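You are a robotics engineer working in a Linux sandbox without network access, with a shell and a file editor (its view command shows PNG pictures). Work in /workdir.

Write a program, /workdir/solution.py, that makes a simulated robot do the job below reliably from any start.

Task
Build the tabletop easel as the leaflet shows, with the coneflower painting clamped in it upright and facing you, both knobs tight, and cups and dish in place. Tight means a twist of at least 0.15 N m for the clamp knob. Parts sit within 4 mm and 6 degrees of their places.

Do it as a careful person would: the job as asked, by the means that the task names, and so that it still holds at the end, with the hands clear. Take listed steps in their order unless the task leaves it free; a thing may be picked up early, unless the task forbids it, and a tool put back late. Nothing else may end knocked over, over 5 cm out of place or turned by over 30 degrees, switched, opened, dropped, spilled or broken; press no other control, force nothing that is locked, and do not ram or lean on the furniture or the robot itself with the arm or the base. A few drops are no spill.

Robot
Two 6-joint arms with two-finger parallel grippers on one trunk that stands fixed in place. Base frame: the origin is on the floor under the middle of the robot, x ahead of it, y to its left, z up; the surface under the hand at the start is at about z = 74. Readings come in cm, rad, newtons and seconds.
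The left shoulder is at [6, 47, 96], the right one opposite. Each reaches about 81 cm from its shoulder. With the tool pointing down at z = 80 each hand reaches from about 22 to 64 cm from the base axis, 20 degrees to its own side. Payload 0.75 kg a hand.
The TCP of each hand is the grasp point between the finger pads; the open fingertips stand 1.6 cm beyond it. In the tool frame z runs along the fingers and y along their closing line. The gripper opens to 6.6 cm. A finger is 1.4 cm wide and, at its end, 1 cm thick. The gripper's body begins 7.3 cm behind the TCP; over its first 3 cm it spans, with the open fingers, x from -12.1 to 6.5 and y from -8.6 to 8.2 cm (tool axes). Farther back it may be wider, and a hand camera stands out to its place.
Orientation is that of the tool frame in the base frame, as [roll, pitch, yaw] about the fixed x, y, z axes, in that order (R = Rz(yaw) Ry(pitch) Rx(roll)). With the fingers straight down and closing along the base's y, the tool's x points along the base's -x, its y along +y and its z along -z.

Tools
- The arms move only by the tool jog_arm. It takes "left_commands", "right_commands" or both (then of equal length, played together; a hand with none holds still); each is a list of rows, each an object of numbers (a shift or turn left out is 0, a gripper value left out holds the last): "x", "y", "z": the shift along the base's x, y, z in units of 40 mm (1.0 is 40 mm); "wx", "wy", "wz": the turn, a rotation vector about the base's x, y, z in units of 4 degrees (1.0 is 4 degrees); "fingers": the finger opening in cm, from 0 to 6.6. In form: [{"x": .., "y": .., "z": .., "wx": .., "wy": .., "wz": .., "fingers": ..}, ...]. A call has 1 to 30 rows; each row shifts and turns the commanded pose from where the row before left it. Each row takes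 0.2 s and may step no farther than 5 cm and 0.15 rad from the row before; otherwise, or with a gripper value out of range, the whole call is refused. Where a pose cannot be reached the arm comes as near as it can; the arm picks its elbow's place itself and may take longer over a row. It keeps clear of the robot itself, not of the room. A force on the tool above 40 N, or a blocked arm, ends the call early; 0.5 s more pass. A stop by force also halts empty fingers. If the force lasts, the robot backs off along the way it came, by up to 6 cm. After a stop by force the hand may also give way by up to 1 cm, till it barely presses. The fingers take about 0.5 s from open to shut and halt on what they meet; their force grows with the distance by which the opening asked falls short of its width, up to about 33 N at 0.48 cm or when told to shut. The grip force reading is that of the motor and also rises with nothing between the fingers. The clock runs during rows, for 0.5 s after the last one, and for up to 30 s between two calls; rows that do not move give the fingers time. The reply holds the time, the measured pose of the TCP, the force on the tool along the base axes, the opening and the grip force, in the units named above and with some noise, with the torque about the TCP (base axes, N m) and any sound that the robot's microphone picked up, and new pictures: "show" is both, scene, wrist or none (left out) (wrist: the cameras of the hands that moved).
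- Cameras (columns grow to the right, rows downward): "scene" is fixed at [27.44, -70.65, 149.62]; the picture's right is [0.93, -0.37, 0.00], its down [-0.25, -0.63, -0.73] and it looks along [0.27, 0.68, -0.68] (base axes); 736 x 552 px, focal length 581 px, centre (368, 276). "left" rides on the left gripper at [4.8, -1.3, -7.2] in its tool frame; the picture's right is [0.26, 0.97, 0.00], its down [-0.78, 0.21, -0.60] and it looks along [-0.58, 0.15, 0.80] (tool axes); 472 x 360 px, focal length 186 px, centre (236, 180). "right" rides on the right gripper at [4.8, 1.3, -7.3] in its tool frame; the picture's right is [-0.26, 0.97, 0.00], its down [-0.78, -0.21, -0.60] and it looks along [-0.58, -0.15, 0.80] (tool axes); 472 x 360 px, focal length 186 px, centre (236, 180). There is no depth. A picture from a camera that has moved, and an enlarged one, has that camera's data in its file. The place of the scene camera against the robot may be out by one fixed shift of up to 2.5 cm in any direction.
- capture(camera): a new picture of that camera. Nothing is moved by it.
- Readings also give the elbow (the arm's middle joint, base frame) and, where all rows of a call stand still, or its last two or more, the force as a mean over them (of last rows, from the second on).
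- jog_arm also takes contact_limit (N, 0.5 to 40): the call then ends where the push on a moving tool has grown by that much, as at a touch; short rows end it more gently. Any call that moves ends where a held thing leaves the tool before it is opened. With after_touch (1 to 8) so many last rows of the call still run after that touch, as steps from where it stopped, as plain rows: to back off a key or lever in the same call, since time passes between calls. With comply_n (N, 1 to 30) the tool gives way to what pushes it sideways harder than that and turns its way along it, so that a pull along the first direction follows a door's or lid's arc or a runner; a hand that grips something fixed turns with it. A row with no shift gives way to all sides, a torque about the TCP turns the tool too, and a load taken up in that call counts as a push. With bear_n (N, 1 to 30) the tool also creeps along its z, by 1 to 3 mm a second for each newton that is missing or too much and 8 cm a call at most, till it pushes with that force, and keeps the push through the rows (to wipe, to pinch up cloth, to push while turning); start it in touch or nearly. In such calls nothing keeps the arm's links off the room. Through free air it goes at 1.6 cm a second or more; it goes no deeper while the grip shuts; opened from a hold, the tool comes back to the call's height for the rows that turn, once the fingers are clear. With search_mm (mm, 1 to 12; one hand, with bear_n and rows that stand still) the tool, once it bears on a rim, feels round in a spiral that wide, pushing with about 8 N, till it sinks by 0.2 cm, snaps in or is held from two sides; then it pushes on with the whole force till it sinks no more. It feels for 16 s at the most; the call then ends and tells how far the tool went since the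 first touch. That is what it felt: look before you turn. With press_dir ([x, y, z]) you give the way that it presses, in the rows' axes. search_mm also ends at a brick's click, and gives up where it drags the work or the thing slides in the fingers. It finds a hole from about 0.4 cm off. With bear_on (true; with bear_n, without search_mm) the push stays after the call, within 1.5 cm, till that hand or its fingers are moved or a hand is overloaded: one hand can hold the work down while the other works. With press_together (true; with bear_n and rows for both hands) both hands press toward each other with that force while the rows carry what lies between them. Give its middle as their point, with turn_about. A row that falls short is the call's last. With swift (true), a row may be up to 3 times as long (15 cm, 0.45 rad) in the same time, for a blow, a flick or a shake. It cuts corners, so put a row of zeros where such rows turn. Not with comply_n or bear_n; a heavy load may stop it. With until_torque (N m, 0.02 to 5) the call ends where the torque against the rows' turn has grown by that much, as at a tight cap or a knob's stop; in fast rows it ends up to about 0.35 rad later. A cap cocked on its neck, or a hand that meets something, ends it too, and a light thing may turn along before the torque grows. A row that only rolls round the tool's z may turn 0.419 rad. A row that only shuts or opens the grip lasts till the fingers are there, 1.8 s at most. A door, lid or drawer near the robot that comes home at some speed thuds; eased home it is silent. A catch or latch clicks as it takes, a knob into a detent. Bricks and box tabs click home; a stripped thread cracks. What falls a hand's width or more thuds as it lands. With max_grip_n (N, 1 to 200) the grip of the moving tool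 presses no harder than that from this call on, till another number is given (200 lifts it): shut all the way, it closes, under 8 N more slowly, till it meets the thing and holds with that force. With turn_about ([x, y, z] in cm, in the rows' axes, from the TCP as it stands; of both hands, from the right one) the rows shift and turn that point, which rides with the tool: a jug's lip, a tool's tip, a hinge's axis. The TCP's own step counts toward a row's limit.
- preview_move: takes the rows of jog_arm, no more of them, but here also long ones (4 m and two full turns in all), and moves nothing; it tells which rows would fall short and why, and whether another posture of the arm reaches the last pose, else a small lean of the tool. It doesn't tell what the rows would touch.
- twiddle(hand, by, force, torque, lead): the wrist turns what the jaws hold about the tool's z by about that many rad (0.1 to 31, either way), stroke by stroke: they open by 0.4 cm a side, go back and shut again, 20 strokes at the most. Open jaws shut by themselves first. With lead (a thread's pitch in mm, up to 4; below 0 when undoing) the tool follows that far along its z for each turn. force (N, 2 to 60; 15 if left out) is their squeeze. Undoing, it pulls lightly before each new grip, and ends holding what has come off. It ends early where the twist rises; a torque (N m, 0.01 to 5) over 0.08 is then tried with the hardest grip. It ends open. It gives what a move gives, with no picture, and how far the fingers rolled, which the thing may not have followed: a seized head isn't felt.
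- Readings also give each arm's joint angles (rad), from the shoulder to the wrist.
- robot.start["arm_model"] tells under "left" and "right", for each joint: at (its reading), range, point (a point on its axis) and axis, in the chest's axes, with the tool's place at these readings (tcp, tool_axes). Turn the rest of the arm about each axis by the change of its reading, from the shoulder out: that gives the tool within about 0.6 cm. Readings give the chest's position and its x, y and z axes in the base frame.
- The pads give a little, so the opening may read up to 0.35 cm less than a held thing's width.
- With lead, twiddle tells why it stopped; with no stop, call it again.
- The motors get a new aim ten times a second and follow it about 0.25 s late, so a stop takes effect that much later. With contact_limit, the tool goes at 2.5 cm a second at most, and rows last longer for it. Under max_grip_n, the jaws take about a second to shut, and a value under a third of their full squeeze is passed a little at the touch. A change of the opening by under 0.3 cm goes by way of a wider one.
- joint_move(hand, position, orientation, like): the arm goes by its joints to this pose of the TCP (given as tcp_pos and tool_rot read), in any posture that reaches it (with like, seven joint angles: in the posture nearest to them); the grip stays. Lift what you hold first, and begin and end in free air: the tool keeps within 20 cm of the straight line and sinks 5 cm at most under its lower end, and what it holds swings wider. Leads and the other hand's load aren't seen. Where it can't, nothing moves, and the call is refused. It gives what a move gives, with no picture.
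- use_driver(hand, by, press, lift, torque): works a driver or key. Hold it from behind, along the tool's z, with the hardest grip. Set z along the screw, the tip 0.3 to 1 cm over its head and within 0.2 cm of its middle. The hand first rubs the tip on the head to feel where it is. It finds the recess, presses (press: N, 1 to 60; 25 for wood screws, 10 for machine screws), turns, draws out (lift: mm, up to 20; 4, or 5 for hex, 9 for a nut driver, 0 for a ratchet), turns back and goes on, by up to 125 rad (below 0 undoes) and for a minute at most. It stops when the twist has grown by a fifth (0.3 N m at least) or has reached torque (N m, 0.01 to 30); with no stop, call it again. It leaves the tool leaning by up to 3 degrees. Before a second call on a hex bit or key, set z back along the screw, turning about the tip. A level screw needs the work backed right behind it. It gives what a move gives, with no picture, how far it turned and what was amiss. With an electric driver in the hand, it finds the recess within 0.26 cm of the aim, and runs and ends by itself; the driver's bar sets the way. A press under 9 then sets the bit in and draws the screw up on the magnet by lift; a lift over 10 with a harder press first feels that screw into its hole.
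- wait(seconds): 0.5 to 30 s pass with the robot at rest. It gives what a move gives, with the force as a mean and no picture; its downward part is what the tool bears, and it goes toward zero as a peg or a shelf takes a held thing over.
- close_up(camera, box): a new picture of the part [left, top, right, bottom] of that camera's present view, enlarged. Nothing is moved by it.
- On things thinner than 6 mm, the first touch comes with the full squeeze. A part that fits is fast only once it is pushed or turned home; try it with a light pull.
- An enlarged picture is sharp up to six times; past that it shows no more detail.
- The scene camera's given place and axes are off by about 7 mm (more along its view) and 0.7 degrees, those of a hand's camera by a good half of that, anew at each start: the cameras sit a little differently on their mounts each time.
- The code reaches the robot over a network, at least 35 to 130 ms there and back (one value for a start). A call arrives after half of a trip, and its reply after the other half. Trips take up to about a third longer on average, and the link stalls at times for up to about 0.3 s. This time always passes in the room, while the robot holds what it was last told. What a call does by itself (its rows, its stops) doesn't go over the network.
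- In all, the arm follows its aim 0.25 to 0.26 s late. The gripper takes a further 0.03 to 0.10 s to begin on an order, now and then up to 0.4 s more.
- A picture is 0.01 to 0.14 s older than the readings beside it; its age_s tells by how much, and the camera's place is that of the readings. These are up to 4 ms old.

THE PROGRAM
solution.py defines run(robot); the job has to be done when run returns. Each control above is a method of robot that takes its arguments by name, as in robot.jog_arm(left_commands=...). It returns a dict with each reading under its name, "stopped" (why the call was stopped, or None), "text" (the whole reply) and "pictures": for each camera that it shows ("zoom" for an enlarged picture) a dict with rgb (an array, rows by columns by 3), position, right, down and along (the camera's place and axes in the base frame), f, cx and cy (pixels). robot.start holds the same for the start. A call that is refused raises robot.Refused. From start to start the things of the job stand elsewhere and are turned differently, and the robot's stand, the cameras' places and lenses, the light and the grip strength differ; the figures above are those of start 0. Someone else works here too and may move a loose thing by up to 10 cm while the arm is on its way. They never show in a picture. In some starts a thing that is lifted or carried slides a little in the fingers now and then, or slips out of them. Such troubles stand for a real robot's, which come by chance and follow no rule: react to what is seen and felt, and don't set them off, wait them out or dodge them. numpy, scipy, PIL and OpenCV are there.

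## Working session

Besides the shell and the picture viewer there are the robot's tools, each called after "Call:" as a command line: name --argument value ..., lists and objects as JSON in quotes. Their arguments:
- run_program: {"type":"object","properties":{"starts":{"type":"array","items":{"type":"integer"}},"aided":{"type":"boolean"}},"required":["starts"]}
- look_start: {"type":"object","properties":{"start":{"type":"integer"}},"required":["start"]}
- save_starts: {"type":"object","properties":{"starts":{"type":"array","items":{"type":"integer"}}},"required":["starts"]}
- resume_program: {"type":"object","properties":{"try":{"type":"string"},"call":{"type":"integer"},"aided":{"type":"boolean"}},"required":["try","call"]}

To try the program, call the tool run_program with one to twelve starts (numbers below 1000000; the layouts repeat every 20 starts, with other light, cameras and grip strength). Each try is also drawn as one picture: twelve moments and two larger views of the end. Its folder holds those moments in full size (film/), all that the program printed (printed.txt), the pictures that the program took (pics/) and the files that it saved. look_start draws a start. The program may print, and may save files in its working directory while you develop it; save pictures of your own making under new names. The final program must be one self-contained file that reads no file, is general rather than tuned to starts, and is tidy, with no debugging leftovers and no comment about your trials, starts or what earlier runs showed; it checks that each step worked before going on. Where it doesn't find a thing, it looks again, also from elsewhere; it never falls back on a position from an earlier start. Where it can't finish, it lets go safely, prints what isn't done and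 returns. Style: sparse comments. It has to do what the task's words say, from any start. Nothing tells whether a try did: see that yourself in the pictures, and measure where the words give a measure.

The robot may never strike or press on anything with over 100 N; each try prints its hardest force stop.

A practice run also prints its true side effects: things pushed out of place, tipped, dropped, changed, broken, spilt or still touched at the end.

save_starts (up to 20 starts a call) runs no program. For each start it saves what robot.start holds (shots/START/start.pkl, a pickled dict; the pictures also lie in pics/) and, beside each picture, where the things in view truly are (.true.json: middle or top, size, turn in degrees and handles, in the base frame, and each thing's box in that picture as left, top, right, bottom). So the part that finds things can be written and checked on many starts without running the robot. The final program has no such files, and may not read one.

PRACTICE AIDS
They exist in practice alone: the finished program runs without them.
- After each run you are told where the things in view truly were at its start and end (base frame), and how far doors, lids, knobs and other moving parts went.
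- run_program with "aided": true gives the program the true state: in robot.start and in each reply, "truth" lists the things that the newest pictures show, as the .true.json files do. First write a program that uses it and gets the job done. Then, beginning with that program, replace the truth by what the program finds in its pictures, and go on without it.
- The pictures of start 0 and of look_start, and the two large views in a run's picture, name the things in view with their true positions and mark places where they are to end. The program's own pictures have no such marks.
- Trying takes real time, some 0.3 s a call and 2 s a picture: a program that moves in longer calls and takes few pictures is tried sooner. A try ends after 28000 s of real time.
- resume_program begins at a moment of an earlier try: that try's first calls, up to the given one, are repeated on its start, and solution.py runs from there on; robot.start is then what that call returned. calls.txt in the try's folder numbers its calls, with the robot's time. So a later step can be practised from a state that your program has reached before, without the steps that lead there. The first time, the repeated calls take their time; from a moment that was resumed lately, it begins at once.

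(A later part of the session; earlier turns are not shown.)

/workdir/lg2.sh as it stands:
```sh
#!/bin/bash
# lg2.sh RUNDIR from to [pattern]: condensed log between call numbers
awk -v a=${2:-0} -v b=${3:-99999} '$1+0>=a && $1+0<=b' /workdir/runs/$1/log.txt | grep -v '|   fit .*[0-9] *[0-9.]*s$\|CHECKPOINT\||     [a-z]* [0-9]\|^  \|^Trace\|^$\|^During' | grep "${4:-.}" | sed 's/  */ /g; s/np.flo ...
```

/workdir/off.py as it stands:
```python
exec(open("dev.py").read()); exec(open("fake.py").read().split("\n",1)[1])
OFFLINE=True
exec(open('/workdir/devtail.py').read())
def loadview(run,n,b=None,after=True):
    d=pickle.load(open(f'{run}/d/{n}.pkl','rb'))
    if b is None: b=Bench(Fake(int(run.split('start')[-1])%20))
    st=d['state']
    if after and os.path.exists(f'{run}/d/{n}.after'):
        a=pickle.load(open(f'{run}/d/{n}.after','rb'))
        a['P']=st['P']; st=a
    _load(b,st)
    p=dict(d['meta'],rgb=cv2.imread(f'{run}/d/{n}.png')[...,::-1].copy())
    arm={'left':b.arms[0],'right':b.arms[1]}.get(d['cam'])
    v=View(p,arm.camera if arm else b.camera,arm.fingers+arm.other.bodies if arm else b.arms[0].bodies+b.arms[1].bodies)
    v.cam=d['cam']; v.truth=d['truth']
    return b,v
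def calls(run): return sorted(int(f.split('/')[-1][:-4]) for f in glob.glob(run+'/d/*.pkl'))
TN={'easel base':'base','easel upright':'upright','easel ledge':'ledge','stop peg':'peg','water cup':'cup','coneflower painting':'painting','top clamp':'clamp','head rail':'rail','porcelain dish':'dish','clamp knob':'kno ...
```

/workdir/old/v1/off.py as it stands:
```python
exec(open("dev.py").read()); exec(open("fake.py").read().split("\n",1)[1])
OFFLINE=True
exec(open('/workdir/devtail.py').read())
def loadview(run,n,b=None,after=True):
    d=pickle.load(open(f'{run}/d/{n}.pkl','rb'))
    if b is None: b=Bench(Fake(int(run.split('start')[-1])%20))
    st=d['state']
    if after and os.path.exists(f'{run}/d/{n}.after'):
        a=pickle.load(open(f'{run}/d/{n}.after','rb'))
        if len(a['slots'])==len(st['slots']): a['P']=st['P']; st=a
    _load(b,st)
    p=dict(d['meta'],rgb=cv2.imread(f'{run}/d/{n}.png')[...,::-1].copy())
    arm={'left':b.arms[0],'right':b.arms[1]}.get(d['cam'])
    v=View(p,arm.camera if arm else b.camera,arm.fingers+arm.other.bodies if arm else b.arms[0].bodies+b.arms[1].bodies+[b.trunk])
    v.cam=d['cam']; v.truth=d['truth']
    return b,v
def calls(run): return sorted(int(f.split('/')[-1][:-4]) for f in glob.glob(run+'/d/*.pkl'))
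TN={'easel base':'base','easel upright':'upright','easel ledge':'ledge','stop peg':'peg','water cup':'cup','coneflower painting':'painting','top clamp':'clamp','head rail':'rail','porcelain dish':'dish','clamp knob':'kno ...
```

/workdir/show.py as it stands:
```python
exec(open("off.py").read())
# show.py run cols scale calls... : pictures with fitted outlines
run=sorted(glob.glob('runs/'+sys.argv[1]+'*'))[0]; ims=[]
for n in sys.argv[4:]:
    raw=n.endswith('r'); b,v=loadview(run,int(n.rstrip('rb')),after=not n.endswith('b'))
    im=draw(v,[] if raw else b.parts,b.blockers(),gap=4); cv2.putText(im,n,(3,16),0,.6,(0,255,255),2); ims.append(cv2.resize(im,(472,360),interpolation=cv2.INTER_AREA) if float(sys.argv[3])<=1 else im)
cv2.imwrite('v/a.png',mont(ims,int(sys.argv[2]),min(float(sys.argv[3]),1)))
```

```bash
cd /workdir; cat src/h_build.py src/x_run.py
```

```text
# ---------------------------------------------------------------- the easel

def corners_first(x, y, lean, inward, last):
    """Tracks on which a foot dips one of its corners into the socket, finds both walls and straightens up."""
    steps = ((-inward, 0.2, 1), (-inward, -0.3, 1), (0.15, -0.4, 1), (0.2, -0.45, 0.65), (0.2, -0.5, 0.3), (0.15, -0.6, 0.05), (0, -last, 0))
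    return np.array([[pose(across * way + down * Z) @ turn(np.cross(Z, way), share * lean, way * (x, y, 0))
                      for across, down, share in steps] for way in box(SIDES, SIDES, (0,))])


LEDGE_Z, RAIL_TOP = PEG_HOLE + 0.7, SHOULDER + 1.2
PITCH, SNUG, HOME = 0.1, 0.17, 0.32
TIGHT, PATIENCE = 0.16, 4200
HEIGHTS = {'ledge': LEDGE_Z, 'clamp': LEDGE_Z + 12.6, 'rail': SHOULDER}
ORDER = (('upright', 1), ('upright', -1), ('peg', 1), ('peg', -1), ('ledge', 0), ('painting', 0), ('clamp', 0), ('rail', 0),
         ('knob', 1), ('knob', -1), ('dish', 0), ('cup', 1), ('cup', -1))
EASEL = Shape([box((-9.7, 9.7), (-10.5, 10.5), (0, 6)), apply(FRAME, bar((-2, 1.6), (0, RAIL_TOP + 1.6))),
               apply(FRAME, bar((-3.7, 0), (6, 9.5)))], step=None)


class Builder(Hands):
    def __init__(self, robot):
        super().__init__(robot)
        self.outline, self.setbacks = Body('easel', EASEL, parent=self.base), 0

    def placed(self, *names):
        return [p for p in self.parts if p.name in names and p.placed]

    def occupant(self, name, side):
        return next((p for p in self.placed(name) if p.side == side), None)

    def post(self, side):
        """The frame of an upright, or of where it is to stand."""
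        upright = self.occupant('upright', side)
        return upright.T if upright else self.outline.T @ FRAME @ shift(y=side * SPAN)

    def easel(self):
        left, right = self.post(1), self.post(-1)
        return pose((left + right)[:3, 3] / 2, facing((left + right)[:3, 2], apply(left, Z * SHAFT) - apply(right, Z * SHAFT)))

    def place(self, name, side):
        base, posts, slots = self.base, self.placed('upright'), [(0, s * SPAN, 0) for s in SIDES]
        ledge, rail = self.occupant('ledge', 0), self.occupant('rail', 0)
        if name == 'upright':
            return Place(lambda: self.outline.T @ FRAME @ shift(y=side * SPAN), SOCKET, [base], entries=corners_first(0.69, 0.99, 20, 0.2, 1.2))
        if name == 'peg':
            return Place(lambda: self.post(side) @ shift(-0.81, 0, PEG_HOLE) @ turn(Y, -90), 2, posts + [base], [(0, 0, -2)])
        if name in HEIGHTS:
            top, above = (STUD, 1.5) if name == 'rail' else (SHOULDER, 3.1)
            return Place(lambda: self.easel() @ shift(z=HEIGHTS[name]), top - HEIGHTS[name], posts, slots, above=above)
        if name == 'painting':
            return Place(lambda: pose(apply(ledge.T if ledge else self.easel() @ shift(z=LEDGE_Z), (-1.05, 0, 1.6)),
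                                      (self.easel() @ turn(Y, -5))[:3, :3]), 0.68, self.placed('ledge') + posts, slots, above=1.5)
        if name == 'knob':
            def seat():
                return apply(inv(self.post(side)) @ rail.T, (0, 0, 1.2))[2] if rail else RAIL_TOP
            return Thread(lambda: self.post(side) @ shift(z=seat()), STUD - RAIL_TOP, posts + self.placed('rail'))
        entries = corners_first(2.1, 3.2, 12, 0.3, 0.9) if name == 'dish' else shift(z=np.array([(0.25, -1.1)]))
        return Recess(lambda: self.outline.T @ shift(-6.365, 7.21 * side, PLATE - 0.7), 0.7, [base], entries=entries)

    def match_up(self, views, part, place):
        """Keeps the uprights' studs in the holes of the rail while fitting."""
        for rail, upright in itertools.product(self.placed('rail'), self.placed('upright')):
            stud = apply(inv(rail.T) @ upright.T, Z * RAIL_TOP)
            hole = np.array((0, np.sign(stud[1]) * SPAN, 1.2))
            if norm((stud - hole)[:2]) > 0.13:
                log('   tie',upright.side,stud-hole) #DEV
                self.belief.loosen(upright, spread(0, (0.6, 0.6, 0)), upright.T @ pose(Z * SOCKET / 2))
                self.belief.tie(upright, rail, rail.T @ pose(hole), (stud - hole)[:2], 0.07)
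        return super().match_up(views, part, place)

    def choose(self, name, place):
        """The part to use for a place: the one in hand, the one on its way in, or the nearest."""
        for attempt in range(3):
            if attempt:
                self.take_stock()
            parts = [p for p in self.parts if p.name == name and not p.placed and (p.plain or attempt)]
            if parts:
                return min(parts, key=lambda p: (not p.held, not self.engaged(p, place), abs(p.centre[1] - place.pose()[1, 3])))
        raise Stuck('no %s was found' % name)

    def site_base(self):
        """Turns the base on the board till it faces the robot; once it bears parts, only if it is far off."""
        if self.base.placed and not self.gauge_easel():
            self.base.placed = False
            self.take_stock()
        for _ in range(6):
            if not self.base.found:
                self.take_stock()
                continue
            goal, slack = self.board.T @ shift(-5.65, 0, 0), 3 if self.placed('upright') else 1
            degrees = heading(inv(goal) @ self.base.T)
            self.base.placed = self.base.level = abs(degrees) < 4 * slack and apart(goal, self.base.T)[0] < 2 + slack
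            if self.base.placed:
                return
            log('SITE',*apart(goal,self.base.T)) #DEV
            self.empty_hands()
            turns = goal @ shift(y=-0.7 * (abs(degrees) > 15)) @ turn(Z, np.linspace(degrees, 0, 2 + int(abs(degrees) / 15)))
            poses = np.concatenate([[self.base.T], turns, [goal]])
            for count in range(len(poses), 2, -2):
                arm = self.seize(self.base, poses[:count], all_holds('base'))
                if arm:
                    break
            else:
                self.base.placed = self.base.level = abs(degrees) < 25
                if self.base.placed:
                    return
                break
            self.carry(arm, shift(z=0.15) @ poses[1:count], 1)
            arm.target = None
            arm.settle(poses[count - 1] @ inv(self.base.local), 0.2, tries=2)
            self.let_go(arm)
            self.unsettle(self.base, 0.5)
            self.identify(arm, self.base)
            self.take_stock()
        raise Mishap('the base cannot be made to face the robot')

    def free(self, part):
        """Sees to it that the part can be picked up."""
        self.empty_hands(part)
        for attempt in range(16):
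            if self.ease(part) < np.inf and attempt > 1:
                self.take_stock()
            if not part.found:
                raise Mishap('the %s has gone' % part.name)
            if self.ease(part) < np.inf:
                return
            if not attempt:
                self.inspect(part)
                continue
            for other in self.parts:
                if other not in (part, self.base) and not other.placed and norm(other.centre - part.centre) < 22:
                    other.found = False
                    helps = self.ease(part) < np.inf
                    other.found = True
                    if helps and other.name != 'painting' and self.ease(other) < np.inf:
                        log('IN THE WAY',other.name) #DEV
                        self.fetch(other, self.place(other.name, 1), aside=True)
                        break
            else:
                self.shove(part)

    def make_room(self):
        """Sets aside the parts that the easel would stand on or put out of reach."""
        if self.wanted:
            self.take_stock()
        self.site_base()
        for part in sorted(self.parts, key=lambda p: (not p.held, self.setbacks * RANDOM.random())):
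            if not part.placed and part.name not in ('upright', 'painting'):
                self.free(part)
                if (part.held or self.ease(part, more=[self.outline]) > self.ease(part) + 2
                        or self.room_of(part, part.T, [self.outline]) < 0):
                    log('ASIDE',part.name) #DEV
                    self.fetch(part, self.place(part.name, 1), aside=True)

    def touches(self, arm, points, way, scatter, bodies):
        """Poses in which the shut fingertips stand at one of the points, pointing about that way; their costs and joint angles."""
        ways = unit(RANDOM.normal(size=(900, 3)) * scatter + way)
        R = rot(ways * RANDOM.uniform(-np.pi, np.pi, (900, 1))) @ swing(Z, ways)
        lead = (box((-0.7, 0.7), (-1, 1), (0,)) @ R.swapaxes(1, 2) @ way).max(1)
        T = pose(RANDOM.choice(points, 900) - 1.6 * ways - np.outer(lead, way), R)
        cost, q = arm.reach(T[:, None] @ shift(z=np.array((-6, -3, 0))), 0, bodies, 0.1)
        return T, cost + 0.4 * (1 - ways @ way) / scatter ** 2, np.nan_to_num(q)

    def hold_down(self, arm, others):
        """Presses the base onto the board with the shut fingertips, from where they keep clear of the other bodies."""
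        points = apply(self.base.T, box((-6.365,), (-7.21, 0, 7.21), (PLATE + 0.4,)))
        T, cost, q = self.touches(arm, points, -Z, 0.45, self.scenery(None) + others)
        cost += 8 / np.maximum(arm.room(q[:, -1], 0, others), 0.1)
        if cost.min() == np.inf:
            raise Mishap('there is no way to hold the easel down')
        T = T[cost.argmin()]
        self.travel(arm, q[cost.argmin(), 0], 0)
        arm.slide(T)
        arm.settle(T, 0.25, tries=2)
        arm.slide(shift(z=-1.9) @ T, 0.7, pressing=True)
        log('   holding down',arm.name,T[:3,2],arm.T[2,3]-T[2,3],arm.force) #DEV

    def poke(self, peg, place):
        """Pushes a peg home with the shut fingertips."""
        way, before, out = -place.pose()[:3, 2], place.pose(), self.short(peg, place)
        points = apply(place.pose(out + 1.5 + 0.5), box((-0.4, -0.55, -0.7), (0,), (0,)))
        T, cost, q, arm = min([(*self.touches(arm, points, way, 0.2, self.scenery(peg)), arm) for arm in self.arms],
                              key=lambda option: option[1].min())
        if cost.min() == np.inf:
            raise Mishap('the peg cannot be pushed in')
        self.park(arm.other)
        self.travel(arm, q[cost.argmin(), 0], 3)
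        self.sight(peg, place)
        T = place.pose() @ inv(before) @ T[cost.argmin()]
        arm.slide(T @ shift(z=-2), fingers=0)
        arm.slide(T)
        arm.settle(T, 0.15, PAD, tries=3)
        arm.slide(pose(way * (out + 1)) @ T, 0.5, pressing=True)
        log('   POKE',arm.name,'out %.2f'%out,'went %.2f'%((arm.T-T)[:3,3]@way),between(T[:3,2],way),arm.force) #DEV
        arm.draw_back()

    def trace(self, part, place, views):
        """Finds how far along its way into the place a part is; False if it isn't there."""
        before, results = self.belief.save(), []
        for out in np.arange(0, place.depth + 0.1, 0.4 + place.depth / 12):
            part.local, part.parent, part.found, part.level = inv(self.base.T) @ place.pose(out), self.base, True, False
            self.belief.forget(part, spread((0.07, 0.07, 0.25), 2.5))
            self.fit(views, place.sight + [part], 0.3)
            match = matches(views, part, self.blockers())
            log('    trace',part.name,'%.2f'%out,len(match),'%.2f'%(np.sum(match)/(len(match)+1e-9)),'%.2f'%self.short(part,place)) #DEV
            if len(match) > 20 and match.mean() > 0.52 and self.right_way_round(views, part) and self.engaged(part, place):
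                results.append((np.sum(match - 0.45), self.belief.save()))
            self.belief.restore(before)
        if results:
            self.belief.restore(max(results, key=first)[1])
        return bool(results)

    def review(self, part, place):
        """Looks from close by at a place in the easel; True if the part is in it or on its way in."""
        points = np.vstack([apply(place.pose(out), part.shape.corners) for out in (0, place.depth)])
        arms = sorted(self.arms, key=lambda arm: (arm.held is not None, -arm.side * apply(inv(self.base.T), points)[:, 1].mean()))
        for arm in arms:
            if not arm.held:
                self.park(arm.other)
                head = points[(points - points.mean(0)) @ place.pose()[:3, 2] >= 0]
                way, scope = unit(points.mean(0) - arm.shoulder.T[:3, 3]), 45
                if part.name == 'peg':
                    way, scope = self.base.T[:3, :3] @ (0.45, -arm.side, -0.1), 18
                self.travel(arm, self.vantage(arm, head, 15 + part.shape.radius + place.depth / 2, way, scope), OPEN)
                self.gauge_easel()
                if self.trace(part, place, self.views([arm], points + RANDOM.normal(size=points.shape) * 0.3)):
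                    log('   REVIEW',part.name,offset(inv(place.pose())@part.T)*(1,1,1,57,57,57)) #DEV
                    return True
        return False

    def secure(self, peg, place):
        """Sees to it that a peg is all the way in; False if it can't be made out."""
        for _ in range(4):
            if not self.review(peg, place):
                return False
            if self.short(peg, place) < SNUG:
                break
            self.poke(peg, place)
        return self.short(peg, place) < HOME

    def screw_on(self, arm, knob, place):
        """Sets the knob on its stud and gives it a first turn."""
        for _ in range(4):
            self.line_up(arm, knob, place, shift(z=0.25))
            if norm((inv(place.pose()) @ knob.T)[:2, 3]) < 0.22:
                break
        turns = place.pose(place.depth - 0.5) @ turn(Z, np.arange(0, -61, -10))
        self.carry(arm, turns[0])
        far = arm.reach(shift(z=0.5) @ turns[None] @ inv(knob.local), arm.width + LOOSE, self.obstacles(arm))[0] < np.inf
        with contextlib.suppress(Mishap):
            self.carry(arm, turns[1:7 if far else 4], 1.5)
        log('   on stud',offset(inv(place.pose())@knob.T),arm.force) #DEV

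    def stroking(self, knob, place):
        """The arm, joint angles and track in the knob's frame with which the knob is best turned from the side."""
        holds, out = all_holds('knob'), self.short(knob, place)
        holds = holds.only((holds.width > 2) & (holds.G[:, 0, 2, 2] < -0.4))
        options = [(*self.steering(knob, place.pose(out) @ turn(Z, np.linspace(0, -d, 2 + d // 20)), holds), d)
                   for d in (150, 120, 90, 60, 45)]
        cost, arm, G, width, q, degrees = min(options, key=lambda option: option[0] + 400 / option[-1])
        if cost == np.inf:
            raise Mishap('the knob cannot be turned')
        log('   strokes',arm.name,degrees,G[:3,2]) #DEV
        self.park(arm.other)
        self.travel(arm, q, width + WIDER)
        return arm, turn(Z, np.linspace(0, -degrees, 13)) @ G, degrees / 360

    def stroke(self, arm, track, knob, gripping):
        """Turns the hand along the track and back; returns the twist that it felt at the far end."""
        gap = arm.gap
        arm.slide(track[0])
        arm.settle(track[0], 0.18, PAD, tries=2)
        if gripping:
            arm.grip(0)
            if arm.gap < 1.8:
                arm.grip(gap)
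                raise Mishap('the knob was not gripped')
        arm.slide(pose(-0.2 * knob.T[:3, 2]) @ track[1:], 3, pressing=True)
        twist, arm.target = arm.twist(knob.T), None
        log('   STROKE',gripping,offset(inv(track[-1])@arm.T)[:3],arm.force,'raw %.2f'%(arm.torque@knob.T[:3,2]),'gap %.2f'%arm.gap,'twist %.2f'%twist) #DEV
        if gripping:
            arm.grip(gap)
        arm.slide(track[::-1] @ shift(z=-1), 3.5)
        return twist

    def turn_down(self, knob, place):
        """Turns the knob, the other hand holding the easel down, till the twist is high or it sinks no more on its seat."""
        arm, track, share = self.stroking(knob, place)
        swept = arm.line(place.pose(self.short(knob, place)) @ track)[::8]
        self.hold_down(arm.other, [body for q in swept for body in arm.bodies_at(q)])
        idle, hard, heights, stalled = None, 0, [], False
        while hard < 3 and len(heights) < 12:
            for body in [knob, self.base] + self.placed('upright', 'rail'):
                self.unsettle(body, 0.08)
            self.sight(knob, place)
            heights.append(self.short(knob, place))
            log('   HEIGHT %.3f'%heights[-1],'easel',(inv(self.board.T)@self.base.T)[:2,3],'%.1f'%heading(self.base.T),[(t['yaw'],t['centre'][2]) for t in self.robot.truth or () if t['name']=='clamp knob' and norm(t['centre']-knob.centre)<6]) #DEV
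            stalled = len(heights) > 2 + (heights[-1] > 0.14) and heights[-3] - heights[-1] < 0.7 * PITCH
            if stalled:
                break
            T = pose(knob.T[:3, 3] - PITCH / 2 * knob.T[:3, 2], place.pose()[:3, :3]) @ track
            if idle is None and heights[-1] < 0.2:
                idle = max(self.stroke(arm, T, knob, False) for _ in range(2))
            for _ in range(int(np.ceil(1 / share))):
                if hard < 3:
                    twist = self.stroke(arm, T, knob, True)
                    hard += idle is not None and twist > idle + TIGHT
        arm.draw_back()
        arm.other.draw_back(5, shift(z=1.5))
        return hard >= 3 or stalled and heights[-1] < 0.2

    def tighten(self, knob, place):
        """Screws the knob tight, and pushes the pegs back in if the rocking has made them creep."""
        for _ in range(3):
            tight = self.turn_down(knob, place)
            for peg in self.placed('peg'):
                self.secure(peg, self.place('peg', peg.side))
            self.site_base()
            if tight:
                return
        raise Mishap('the knob does not get tight')

    def insert(self, part, place):
        """Fetches a part and puts it in its place, or a knob on its stud."""
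        self.free(part)
        arm = self.fetch(part, place)
        self.bring(arm, part, place)
        self.watch(arm.other, place)
        self.check_hold(arm)
        self.sight(part, place)
        (self.screw_on if part.name == 'knob' else self.put_in)(arm, part, place)
        return arm

    def fit_part(self, name, side):
        self.site_base()
        place = self.place(name, side)
        part, arm = self.choose(name, place), None
        log('STEP',name,side) #DEV
        try:
            if part.held or not self.engaged(part, place):
                arm = self.insert(part, place)
            elif name not in ('knob', 'peg') and self.short(part, place) > HOME:
                self.square(part, place.pose())
                arm = self.seize(part, place.pose(np.linspace(self.short(part, place), place.last, 5)), all_holds(name))
                if arm and place.last:
                    self.carry(arm, place.pose(place.depth + 0.7))
                    self.put_in(arm, part, place)
            if arm and type(place) is Place:
                self.press_home(arm, part, place)
                self.carry(arm, place.pose(-0.1))
        except Mishap:
            if part.held and self.engaged(part, place, 1):
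                self.back_out(self.holder(part), part, place)
            raise
        if arm:
            self.release(arm, part, place)
        if name == 'knob' and self.engaged(part, place):
            self.tighten(part, place)
        if name == 'peg' and self.short(part, place) > SNUG:
            self.secure(part, place)
        if not self.home(part, place):
            raise Mishap('the %s is not home' % name)
        self.belief.attach(part, self.base)
        part.placed, part.side = True, side
        checkpoint('in_%s%d'%(part.name,self.kit.index(part))) #DEV

    def check_easel(self):
        """Looks at the parts that were put in. Those that are no longer home count as not placed if they can be
        put in anew; the names of the others are returned."""
        parts, doubtful = [self.occupant(*step) for step in ORDER if self.occupant(*step)], []
        if not parts or not self.base.placed:
            return doubtful
        points = np.vstack([p.corners for p in parts])
        for arm in self.arms:
            if not arm.held:
                way = unit(points.mean(0) - arm.shoulder.T[:3, 3] * (1, 0.4, 1))
                self.travel(arm, self.vantage(arm, points, 26, way), OPEN)
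        self.gauge_easel()
        for part in parts:
            views, place = self.views(self.arms, part.corners), self.place(part.name, part.side)
            self.unsettle(part, 0.1)
            self.fit(views, place.sight + [part], 0.55)
            log('   CHECK',part.name,'%.2f'%self.borne_out(views,part),offset(inv(place.pose())@part.T)*(1,1,1,57,57,57)) #DEV
            if self.belied(views, part, 0.45) or not (self.right_way_round(views, part) and self.home(part, place)):
                doubtful.append(part)
        amiss = []
        for part in doubtful:
            place = self.place(part.name, part.side)
            if not ((self.secure if part.name == 'peg' else self.review)(part, place) and self.home(part, place)):
                part.placed = part.name not in ('dish', 'cup', parts[-1].name)
                amiss += [part.name] * part.placed
        return amiss

    def home(self, part, place):
        return self.engaged(part, place) and self.short(part, place) < HOME

    def empty_hands(self, but=None):
        for part in [arm.held for arm in self.arms if arm.held and arm.held is not but]:
            if part.name == 'upright':
                self.put_back(part)
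            else:
                self.fetch(part, self.place(part.name, 1), aside=True)

    def recover(self):
        """Finds out how things stand after a mishap."""
        for arm in self.arms:
            arm.target = None
            if arm.held is self.base:
                self.let_go(arm)
            if arm.held:
                arm.grip(0)
                if arm.gap < 0.6 * (arm.width - 0.1) - 0.05:
                    self.belief.attach(arm.held, self.base)
                    arm.held.found, arm.held = False, None
            if not arm.held:
                arm.grip(arm.gap + 1)
        lost = []
        for part in self.kit:
            if part.parent is self.base and not part.placed:
                places = [self.place(*step) for step in self.steps_left() if step[0] == part.name and self.base.placed]
                if not (places and norm(part.centre - places[0].pose()[:3, 3]) < 25 and self.review(part, places[0])):
                    self.belief.attach(part, None)
                    part.local, part.found = shift(z=min(BOARD_Z + 3 - part.centre[2], 0)) @ part.T, False
                    lost.append(part)
        self.take_stock(lost)

    def steps_left(self):
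        return [step for step in ORDER if not self.occupant(*step)]

    def persist(self, action, *arguments):
        """Does something, and after a mishap finds out how things stand and tries again."""
        for attempt in range(10):
            try:
                if attempt:
                    self.recover()
                return action(*arguments)
            except (Mishap, self.robot.Refused) as trouble:
                log('MISHAP',str(trouble)[:200]) #DEV
                reason = str(trouble)
            if self.arms[0].time > PATIENCE:
                break
            self.setbacks += 1
        raise Stuck(reason)

    def next_step(self):
        if self.setbacks % 3 == 2:
            with contextlib.suppress(Mishap):
                self.empty_hands()
            self.check_easel()
            self.setbacks += 1
            self.recover()
        self.fit_part(*self.steps_left()[0])
        self.setbacks = 0

    def build(self):
        """Takes the steps in their order; returns the names of the parts that don't look right in the end."""
        self.persist(self.get_bearings)
        checkpoint('seen') #DEV
        with contextlib.suppress(Stuck):
            self.persist(self.make_room)
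        for _ in range(4):
            self.setbacks = 0
            while self.steps_left():
                self.persist(self.next_step)
            self.persist(self.site_base)
            amiss = self.persist(self.check_easel)
            if not self.steps_left():
                return amiss
            self.persist(self.recover)
        raise Stuck('parts keep coming out of their places')

    def withdraw(self):
        """Sets down what is still held and takes the hands clear."""
        for action in (self.empty_hands, *[functools.partial(self.park, arm) for arm in self.arms]):
            try:
                action()
            except (Mishap, self.robot.Refused) as trouble:
                print('While taking the hands clear:', trouble)


def run(robot):
    builder = Builder(robot)
    try:
        amiss = builder.build()
    except Stuck as trouble:
        print('Stopped because %s. Not done:' % trouble, ', '.join(step[0] for step in builder.steps_left()) or 'the last check')
    else:
        print('All parts were put in, but these do not look right: ' + ', '.join(amiss) if amiss else 'The easel is built.')
    builder.withdraw()
```

```bash
cd /workdir; sed -n '/def line_up/,$p' src/g_handling.py | head -330; ls runs/034_start1039/d | head -300 | tr '\n' ' ' | cut -c1-1500
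```

```text
    def line_up(self, arm, part, place, start):
        for lift, within in ((0.4, 0.15), (0.08, 0.07)):
            T = place.pose(place.depth + lift) @ start @ inv(part.local)
            arm.settle(T, within, apply(part.local, place.mouths.mean(0)), part.T[:3, 2] * (lift > 0.2))
            self.sight(part, place)

    def enter(self, arm, part, place, tried):
        """Tries one of the entries, rather one that hasn't been tried as often and leans away from the shoulder's side."""
        tracks = place.pose(place.depth) @ place.entries @ inv(part.local)
        cost = sum(np.minimum(arm.reach(tracks, arm.width, self.obstacles(arm), least)[0], 9) for least in (-2, -0.6, -0.1, 0.4))
        k = np.argmin(cost + 3 * tried + 3 * place.entries[:, 0, :2, 2] @ (1, arm.side) + RANDOM.uniform(0, 1.5, len(tracks)))
        entry, tried[k] = place.entries[k], tried[k] + 1
        self.line_up(arm, part, place, entry[0])
        self.carry(arm, place.pose(place.depth) @ entry[1:])
        if place.pose()[2, 2] < 0.5:
            self.unsettle(self.base, 0.2)
            self.sight(part, place)
        log('   entered to %.2f'%(place.depth-self.short(part,place)),(inv(place.pose())@part.T)[:2,3],arm.force) #DEV
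        return place.depth - self.short(part, place) > min(-0.5 * entry[-1, 2, 3], 0.45 * place.depth)

    def press_home(self, arm, part, place):
        """Slides the part home by stages, rocking it where it sticks."""
        enough = 0.15
        for _ in range(8 + int(place.depth)):
            short = self.short(part, place)
            out = max(short - (1.3 if short > place.depth - 1.5 else 3), -0.5)
            self.carry(arm, place.pose(out), 0.5 if out < 1 else 1)
            left = self.short(part, place)
            log('   push to %.2f: %.2f'%(out,left),(inv(place.pose())@part.T)[:2,3],arm.force) #DEV
            if left < enough:
                return
            if left > max(out, 0) + 0.7 or short - left < 0.1:
                self.carry(arm, place.pose(left))
                with contextlib.suppress(Mishap):
                    self.check_hold(arm)
                    self.sight(part, place)
                left = self.short(part, place)
                if left < enough:
                    return
                rocking = turn(np.array((X, Y, -X, -Y)), 2, place.mouths.mean(0))
                self.carry(arm, place.pose(left - 0.6) @ np.concatenate([rocking, [EYE]]))
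                enough = min(enough + 0.08 * (left < 0.6), 0.35)
        raise Mishap('the %s sticks' % part.name)

    def put_in(self, arm, part, place):
        tried = np.zeros(len(place.entries))
        for _ in range(8):
            if self.enter(arm, part, place, tried):
                return
            self.carry(arm, place.pose(place.depth + 0.7))
            arm.target = None
        raise Mishap('the %s does not go in' % part.name)

    def back_out(self, arm, part, place):
        """Frees the hand of the easel after a mishap: a part that is well in stays there, any other is drawn out."""
        if self.short(part, place) > place.depth - 1.3:
            arm.draw_back(0, pose(place.pose()[:3, 2] * (place.depth + 1.5 - self.short(part, place))))
        if self.short(part, place) < place.depth - 0.2:
            self.let_go(arm, self.base)

    def release(self, arm, part, place):
        self.let_go(arm, self.base)
        self.unsettle(part, 0.15)
        views = self.views(self.arms, part.corners)
        if not (self.match_up(views, part, place) and self.right_way_round(views, part)):
            raise Mishap('the %s did not stay in its place' % part.name)
        log('   REST',part.name,offset(inv(place.pose())@part.T)*(1,1,1,57,57,57)) #DEV
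10.after 10.pkl 10.png 100.after 100.pkl 100.png 1001.after 1001.pkl 1001.png 1006.after 1006.pkl 1006.png 1008.after 1008.pkl 1008.png 1011.after 1011.pkl 1011.png 1013.after 1013.pkl 1013.png 1015.after 1015.pkl 1015.png 1017.after 1017.pkl 1017.png 1019.after 1019.pkl 1019.png 1021.after 1021.pkl 1021.png 1023.after 1023.pkl 1023.png 1028.after 1028.pkl 1028.png 1029.after 1029.pkl 1029.png 103.after 103.pkl 103.png 1030.after 1030.pkl 1030.png 1034.after 1034.pkl 1034.png 1035.after 1035.pkl 1035.png 1036.after 1036.pkl 1036.png 1037.after 1037.pkl 1037.png 1038.after 1038.pkl 1038.png 104.after 104.pkl 104.png 1041.after 1041.pkl 1041.png 1042.after 1042.pkl 1042.png 1043.after 1043.pkl 1043.png 1045.after 1045.pkl 1045.png 1047.after 1047.pkl 1047.png 1049.after 1049.pkl 1049.png 1051.after 1051.pkl 1051.png 1053.after 1053.pkl 1053.png 1055.after 1055.pkl 1055.png 1058.after 1058.pkl 1058.png 1061.after 1061.pkl 1061.png 1063.after 1063.pkl 1063.png 1066.after 1066.pkl 1066.png 1070.after 1070.pkl 1070.png 1072.after 1072.pkl 1072.png 1073.after 1073.pkl 1073.png 1074.after 1074.pkl 1074.png 1078.after 1078.pkl 1078.png 1079.after 1079.pkl 1079.png 1080.after 1080.pkl 1080.png 1081.after 1081.pkl 1081.png 1082.after 1082.pkl 1082.png 1086.after 1086.pkl 1086.png 1087.after 1087.pkl 1087.png 1088.after 1088.pkl 1088.png 1090.after 1090.pkl 1090.png 1092.after 1092.pkl 1092.png 1094.after 1094.pkl 1094.png 1096.after 1096.pkl 1096.png 1098.after 1098.pkl 1098.png 11.afte
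```

```bash
cd /workdir; ls runs/034_start1039/d/*.pkl | sed 's/.*\///; s/.pkl//' | sort -n | awk '$1>=570 && $1<=715' | tr '\n' ' '; echo; W=200 ./lg2.sh 034_start1039 0 99999 'REST\|STEP\|MISHAP' | head -40;  for s in 1046 1013 1016 1020 1022 1023 1024 1025; do echo == $s; W=170 ./lg2.sh 034_start$s 0 99999 'REST painting\|MISHAP\|CHECK painting\|REST ledge'; done
```

```text
575 576 580 581 582 583 584 585 586 587 588 595 596 597 598 599 600 601 602 603 604 605 612 613 614 615 616 617 618 619 620 621 622 623 632 633 634 635 636 637 638 639 640 641 642 649 650 651 652 653 654 659 660 661 662 663 664 665 666 667 668 669 676 677 678 679 680 681 682 683 684 685 686 692 693 694 695 696 697 702 703 704 705 710 711 712 713 715 
72 156| STEP upright 1
122 232| REST upright [ 0.05 0.03 0.11 -0.01 0.1 1.09]
125 232| STEP upright -1
184 329| REST upright [ 0.01 0.02 0.14 -0. 0.1 0.63]
187 329| STEP peg 1
239 410| REST peg [-0.05 0.07 0.02 0.57 -3.86 -0.27]
242 410| STEP peg -1
351 533| REST peg [ 0.08 0.13 -0.04 -2.33 -3.71 -3.74]
354 533| STEP ledge 0
436 660| REST ledge [ 0.03 0. 0.1 -0.14 -4.13 -0.09]
439 660| STEP painting 0
697 987| REST painting [ 0.03 -0.82 0.04 -0.08 4.88 0.51]
697 987| MISHAP the painting is not home
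827 1389| STEP painting 0
832 1399| MISHAP the painting has gone
1026 2036| STEP painting 0
1030 2040| MISHAP the painting can be neither gripped nor pushed
1070 2137| STEP painting 0
1074 2142| MISHAP the painting can be neither gripped nor pushed
1208 2474| STEP painting 0
1212 2479| MISHAP the painting can be neither gripped nor pushed
1265 2649| STEP painting 0
1269 2654| MISHAP the painting can be neither gripped nor pushed
1398 3029| STEP painting 0
1402 3034| MISHAP the painting can be neither gripped nor pushed
1456 3200| STEP painting 0
1460 3205| MISHAP the painting can be neither gripped nor pushed
1568 3473| STEP painting 0
1572 3478| MISHAP the painting can be neither gripped nor pushed
1628 3645| STEP painting 0
1632 3650| MISHAP the painting can be neither gripped nor pushed
== 1046
234 457| MISHAP the peg is not in the hand as it should be
496 851| REST ledge [ 0.05 0.02 0.05 0.01 -4.25 0.06]
549 914| REST painting [0.12 0.03 0.03 0.39 3.39 0.72]
571 955| MISHAP stopped in row 10 (left hand): the held thing left the tool; the commanded pose is now the measured one
1334 2395| CHECK painting 0.70 [ 0.15 0.15 0.1 -0.04 3.74 0.02]
== 1013
433 680| REST ledge [ 0.05 0.03 -0.01 0.14 -4.13 0.17]
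492 750| REST painting [ 0.02 -0.26 0.1 0.7 4.09 0.51]
1379 2412| CHECK painting 0.32 [-0.01 0. 0.13 0.48 3.62 0.33]
== 1016
450 737| REST ledge [ 0.05 -0.07 0.06 0.04 -4.16 0.03]
510 807| REST painting [0.05 0.06 0.02 0.5 4.51 0.97]
681 1019| MISHAP the knob did not stay in its place
1162 2051| MISHAP the dish is not home
1319 2302| CHECK painting 0.68 [0.03 0.06 0.07 0.03 3.88 0.51]
== 1020
97 233| MISHAP the peg was not gripped
122 290| MISHAP no way was found to bring the peg to its place
133 303| MISHAP no way was found to bring the peg to its place
517 838| REST ledge [ 0.07 -0.03 0.09 -0.1 -3.92 -0.06]
569 906| REST painting [-0.14 0.04 0.11 0.13 4.75 -0.32]
1521 2710| CHECK painting 0.73 [ 0.07 -0.02 0.09 -0.22 3.86 -0.21]
== 1022
348 569| REST ledge [ 0.06 -0. 0.04 -0.15 -4.41 -0.07]
403 633| REST painting [-0.03 -0.02 0.07 -0.11 4.97 1.55]
1252 2198| CHECK painting 0.49 [ 0.02 -0.17 0.21 -0.27 3.85 1.25]
== 1023
453 802| REST ledge [ 0.06 0.04 0.05 -0.31 -4.13 0.15]
528 886| REST painting [ 0.03 0.06 0.09 -0.08 5.29 0.64]
1150 2271| MISHAP the dish was not gripped
1339 2557| CHECK painting 0.59 [ 0.09 -0.02 0.18 -0.03 3.82 0.66]
== 1024
256 407| MISHAP stopped in row 7 (right hand): the held thing left the tool; the commanded pose is now the measured one
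349 536| REST ledge [ 0.07 0.06 0.02 0.09 -4.44 -0.01]
401 605| REST painting [-0.1 -0.1 0.11 0.08 5.29 -1.13]
467 687| MISHAP stopped in row 7 (right hand): the held thing left the tool; the commanded pose is now the measured one
497 728| MISHAP stopped in row 1 (right hand): the held thing left the tool; the commanded pose is now the measured one
533 760| CHECK painting 0.59 [-0.07 -0.04 0.1 -0.16 5.2 -1.08]
1223 2192| CHECK painting 0.77 [ 0.08 0.03 0.05 -0.17 3.68 -0.01]
== 1025
396 645| MISHAP stopped in row 7 (right hand): the held thing left the tool; the commanded pose is now the measured one
488 784| REST ledge [ 0.05 -0.06 0.08 -0.16 -4.3 -0.12]
548 859| REST painting [-0.09 -0.19 0.04 0.28 4.49 0.48]
563 881| MISHAP stopped in row 7 (right hand): the held thing left the tool; the commanded pose is now the measured one
1427 2628| CHECK painting 0.75 [ 0.01 -0. 0.04 0.05 4.24 0.21]
```

```bash
cd /workdir; cat src/b_parts.py; sed -n '1,/def line_up/p' src/g_handling.py | sed -n '/^class Place/,/^class Holds/p' | head -80
```

```text
# ---------------------------------------------------------------- the kit and the gripper
# Each part has x towards the easel's back, y to its left and z up, as it sits in the finished easel.

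TABLE_Z, BOARD_Z = 74.0, 75.1
PLATE, SPAN, LEAN = 1.75, 5.5, 12.0
SOCKET, SHAFT, SHOULDER, STUD, PEG_HOLE = 3.8, 23.3, 23.55, 25.4, 6.5
FRAME = shift(2.159, 0, 2.093) @ turn(Y, LEAN)
SIDES = (1, -1)


def socket_block(y):
    top = apply(FRAME, box((-1.49, 1.49), (y - 1.785, y + 1.785), (SOCKET,)))
    return np.vstack([top, top - np.outer(top[:, 2] - PLATE, FRAME[:3, 2] / FRAME[2, 2])])


def bar(xs, zs, half=8.8):
    return box(xs, (-half, half), zs)


def slots():
    return [box((-0.77, 0.77), (s * SPAN - 1.07, s * SPAN + 1.07), (0, 1.6)) for s in SIDES]


RESTS = ([box((-9.5, -2.5), (y - 0.39, y + 0.39), (0, 1.4)) for y in (28.72, 36.72)]
         + [box((x - 0.39, x + 0.39), (13.4, 21.4), (0, 0.8)) for x in (-10, 5)]
         + [box((-3.9, -1.72), (y - 0.39, y + 0.39), (0, 1.2)) for y in (-16, -31)]
         + [box((11.7, 13.5), (s * 3.5 - 0.9, s * 3.5 + 0.9), (0, 2.2)) for s in SIDES])
UPRIGHT = ([np.vstack([bar((-0.69, 0.69), (0, SHAFT), 0.99), bar((-0.48, 0.48), (SHOULDER,), 0.78)]),
            lathe([(0.285, SHOULDER), (0.285, STUD)], sides=12)],
           [apply(shift(z=PEG_HOLE) @ turn(Y, 90), lathe([(0.33, -0.7), (0.33, 0.7)], sides=16))])
MARKS = Shape(*UPRIGHT, step=0.05, keep=lambda P: (np.abs(P[:, 1]) < 0.4) & (P[:, 2] > 1) & (np.abs(P[:, 2] - SHOULDER) > 0.3))
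SHAPES = {
    'board': Shape([box((-16.5, 16.5), (-42, 42), (TABLE_Z - BOARD_Z, 0))], step=0.4, blur=0.2),
    'rests': Shape(RESTS, [lathe([(0.33, 0.5), (0.33, 2.2)], 12.6, s * 3.5) for s in SIDES], blur=0.05),
    'leaflet': Shape([box((0, 0.3), (-21, 21), (0, 29.7))], step=0.5, blur=0.2),
    'base': Shape([box((-9.65, 9.65), (-10.5, 10.5), (0, PLATE))] + [socket_block(s * SPAN) for s in SIDES],
                  [apply(FRAME @ shift(y=s * SPAN), bar((-0.72, 0.72), (0, SOCKET), 1.02)) for s in SIDES]
                  + [lathe([(2.19, PLATE - 0.7), (2.19, PLATE)], -6.365, s * 7.21) for s in SIDES]
                  + [bar((-8.65, -4.08), (PLATE - 0.7, PLATE), 3.39)]),
    'upright': Shape(*UPRIGHT, step=0.1),
    'peg': Shape([lathe([(0.62, 0), (0.7, 0.08), (0.7, 1.42), (0.62, 1.5)]),
                  lathe([(0.17, -2), (0.285, -1.82), (0.285, 0)], sides=16)], step=0.06),
    'ledge': Shape([bar((-3.6, 1.5), (0, 1.6)), bar((-3.6, -3.15), (1.6, 2.28)), bar((-1.9, -1.45), (1.6, 2.28))], slots()),
    'painting': Shape([bar((-0.2, 0.2), (0, 11), 8)]),
    'clamp': Shape([bar((-1.9, 1.5), (0, 1.6)), bar((-1.9, -1.45), (-0.7, 0))], slots()),
    'rail': Shape([bar((-1.2, 1.2), (0, 1.2), 7.5)], [lathe([(0.39, 0), (0.39, 1.2)], 0, s * SPAN, 16) for s in SIDES]),
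    'knob': Shape([lathe([(1.25, 0.42), (1.34, 0.52), (1.34, 1.5), (1.25, 1.6)]), lathe([(0.75, 0), (0.75, 0.42)])],
                  [lathe([(0.32, 0), (0.32, 1.6)], sides=16)], step=0.1, blur=0.055, rough=True),
    'cup': Shape([lathe([(1.9, 0), (2.1, 0.2), (2.1, 3.6)])], [lathe([(1.95, 0.3), (1.95, 3.6)])], blur=0.05),
    'dish': Shape([np.vstack([prism(octagon(2.2, 3.3, 0.3), (0.15, 1.62)), prism(octagon(2.07, 3.17, 0.26), (0, 1.75))])],
                  [box((-1.9, 1.9), (-3, 3), (0.3, 1.75))], blur=0.07,
                  keep=lambda P: (np.abs(P[:, :2]) > (2, 3.1)).any(1) ^ (P[:, 2] > 1.74)),
}


def tip_shape(side):
    """The edges of a finger that the hand's own camera sees."""
    wedge = np.vstack([box((-0.21, 0.815), (0.02, 0.08), (1.56,)), box((-2.51, 2.07), (0.636, 3.13), (-5,))])
    window = np.vstack([box((0.173,), (0.188, 0.932), (-0.265,)), box((-1.5, 1.136), (0.633, 3.133), (-5,))])

    def telling(P):
        inner = side * P[:, 1] < 0.04 + 0.094 * (1.56 - P[:, 2])
        near = P[:, 0] > 0.77 + 0.191 * (1.56 - P[:, 2])
        return (P[:, 2] > np.where(P[:, 0] < 0.17, -4.6, np.where(inner, -3.2, -2))) & (inner | near)

    return Shape([wedge * (1, side, 1)], [window * (1, side, 1)], step=0.08, keep=telling)


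def finger_section(back):
    return box((-max(0.7, 0.25 + 0.36 * back), 0.7 + 0.22 * back + 0.9 * (back > 6)),
               (0.08 * min(back, 6.5) * (back > 2), np.clip(0.1 + 0.47 * back, 1, 3.2)), (1.6 - back,))


def gripper_shape(side):
    return Shape([box((-2.3, 2.3), (-7.75, 7.75), (-10, -7.7)), box((-2, 2), (-8.3, 8.3), (-10.3, -9)),
                  box((-3.1, 3.1), (-3.9, 3.9), (-17, -7.8)), box((-12.1, -3), (-2.3, 2.3), (-14, -7.6)),
                  box((3, 6.5), (-2.7 * side, 0.1 * side), (-10, -7.4)), box((-2.7, 2.7), (-2.7, 2.7), (-23, -17))], step=None)


PAD = np.array((0, 0, 1.0))
CUTS = (0, 0.9, 1.9, 2.9, 4, 5.6, 7.2)
TIPS = {s: tip_shape(s) for s in SIDES}
FINGERS = {s: Shape([np.vstack([finger_section(a), finger_section(b)]) * (1, s, 1) for a, b in zip(CUTS, CUTS[1:])], step=None)
           for s in SIDES}
FINGER_BALLS = np.array([(*corner, 0) for back in CUTS for corner in finger_section(back)]
                        + [(*finger_section(b).mean(0), 0.2 * b) for b in (1.1, 2, 3.2, 4.7, 6.4)])
WRIST_BALLS = np.array([(0, 0, -20, 4.6)])
FOREARM_BALLS = np.array([(x, 0, 0, 4.8) for x in range(2, 30, 5)])
UPPER_ARM = Shape([box((-3, 7), (-4, 4), (0, 33))], step=None)
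FOREARM = Shape([box((-3, 17), (-4.3, 4.3), (-3, 3)), box((17, 32), (-3.4, 3.4), (-2.8, 2.8))], step=None)
MOUNTS = {1: nudge(np.array((4.8, -1.3, -7.33, -0.5445, -0.4177, 1.2643))),
          -1: nudge(np.array((4.8, 1.3, -7.33, -0.4497, -0.5806, 1.759)))}
TRUNK = Shape([box((-30, 18), (-62, 62), (0, 84.5)), box((-30, -4), (-32, 32), (84, 160))], step=None)
STAND = Shape([box((0, 18.5), (-62, 62), (70, 84.5))] + [lathe([(7, 84), (7, 99)], 6, s * 47, 8) for s in SIDES], step=None)
TABLE = Shape([box((-20.7, 46), (-70, 70), (-9, TABLE_Z - BOARD_Z))], step=None)
ROOM = Shape([box((-60, 46), (72, 90), (-9, 90)), box((26, 46), (-70, 70), (44, 90))], step=None)
class Place:
    """Where a part goes. It goes down its own z for depth once its mouths meet the bodies in sight, entering
    by one of the entries: tracks of poses against that of the first touch."""

    last = 0.0

    def __init__(self, where, depth, sight, mouths=((0, 0, 0),), entries=shift(z=np.array([(0.25, -0.7)])), above=2.0):
        self.where, self.depth, self.sight, self.entries = where, depth, sight, entries
        self.mouths, self.above = np.array(mouths, float), above

    def pose(self, out=0.0):
        return self.where() @ shift(z=out)

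    def track(self):
        return self.pose(np.r_[self.depth + self.above, np.linspace(self.depth, self.last, 2 + int(self.depth / 3))])


class Recess(Place):
    """A place into which a part sinks the last bit by its own weight."""

    last = 0.25


class Thread(Place):
    """A place that a part is screwed down into."""

    def track(self):
        return self.pose(self.depth + np.array((self.above, 0, 0, 0))) @ turn(Z, np.array((0, 0, -15, -30)))


class Spot:
    """A pose in which a part can be set down."""

    def __init__(self, T):
        self.T, self.mouths = T, np.zeros((0, 3))

    def track(self):
        return shift(z=np.array((3, 0))) @ self.T


class Sweep(Spot):
    """The poses through which an upright is led as a rake."""

    def track(self):
        return self.T


# ---------------------------------------------------------------- planning a part's way

class Planner(Bench):
    def holder(self, part):
        return next((arm for arm in self.arms if arm.held is part), None)

    def scenery(self, part):
        return self.fixed + [p for p in self.parts if p is not part and not p.held]

    def approaches(self, arm, part, holds, T=None, more=()):
        """Costs and joint angles, by hold and symmetry, of picking the part up."""
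        T, G = part.T if T is None else T, holds.G.reshape(-1, 4, 4)
        poses, extra, toil, start = (T @ G)[:, None], WIDER, 0, (T @ G)[:, None] @ shift(z=-7)
        if lies_flat(part, T):
            poses, gap, under = scoop(T, G, self.ground())
            poses[under == 0] = np.nan
            toil = np.where(gap == TILT_GAP, 2, 2.5 * (1.3 - under))[:, None]
            poses, extra, start = shift(z=0.1) @ poses, gap - 0.4, shift(z=3.5) @ poses[:, :1] @ shift(z=-3)
        tracks = np.concatenate([start, poses[:, :1] @ shift(z=-2.8), poses, shift(z=3) @ poses[:, -1:]], 1)
        cost, q = holds.rate(arm, tracks, extra, self.scenery(part) + list(more))
        return cost + 0.08 * np.nan_to_num(norm((q - arm.q) * PACE, axis=-1)) + toil, q

    def ease(self, part, T=None, more=()):
        """The least cost of picking the part up."""
        holds, picks = self.beginnings(part, T, more)
        return min(np.min(cost + holds.cost[:, None]) for cost, _ in picks.values())

    def steering(self, part, poses, holds):
        """The cost, arm, hold, width and joint angles with which the part is best gripped and led through the poses."""
        T, options = poses @ holds.G.reshape(-1, 1, 4, 4), []
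        tracks = np.concatenate([T[:, :1] @ shift(z=np.array((-6, -3))), T, T[:, -1:] @ shift(z=-5)], 1)
        for arm in self.arms:
            cost, q = holds.rate(arm, tracks, WIDER, self.scenery(part))
```

```bash
cd /workdir; python show.py 034_start1039 3 0.62 602 605 623 642 669 686 694 697 703 >/dev/null; echo ok
```

```text
ok
```

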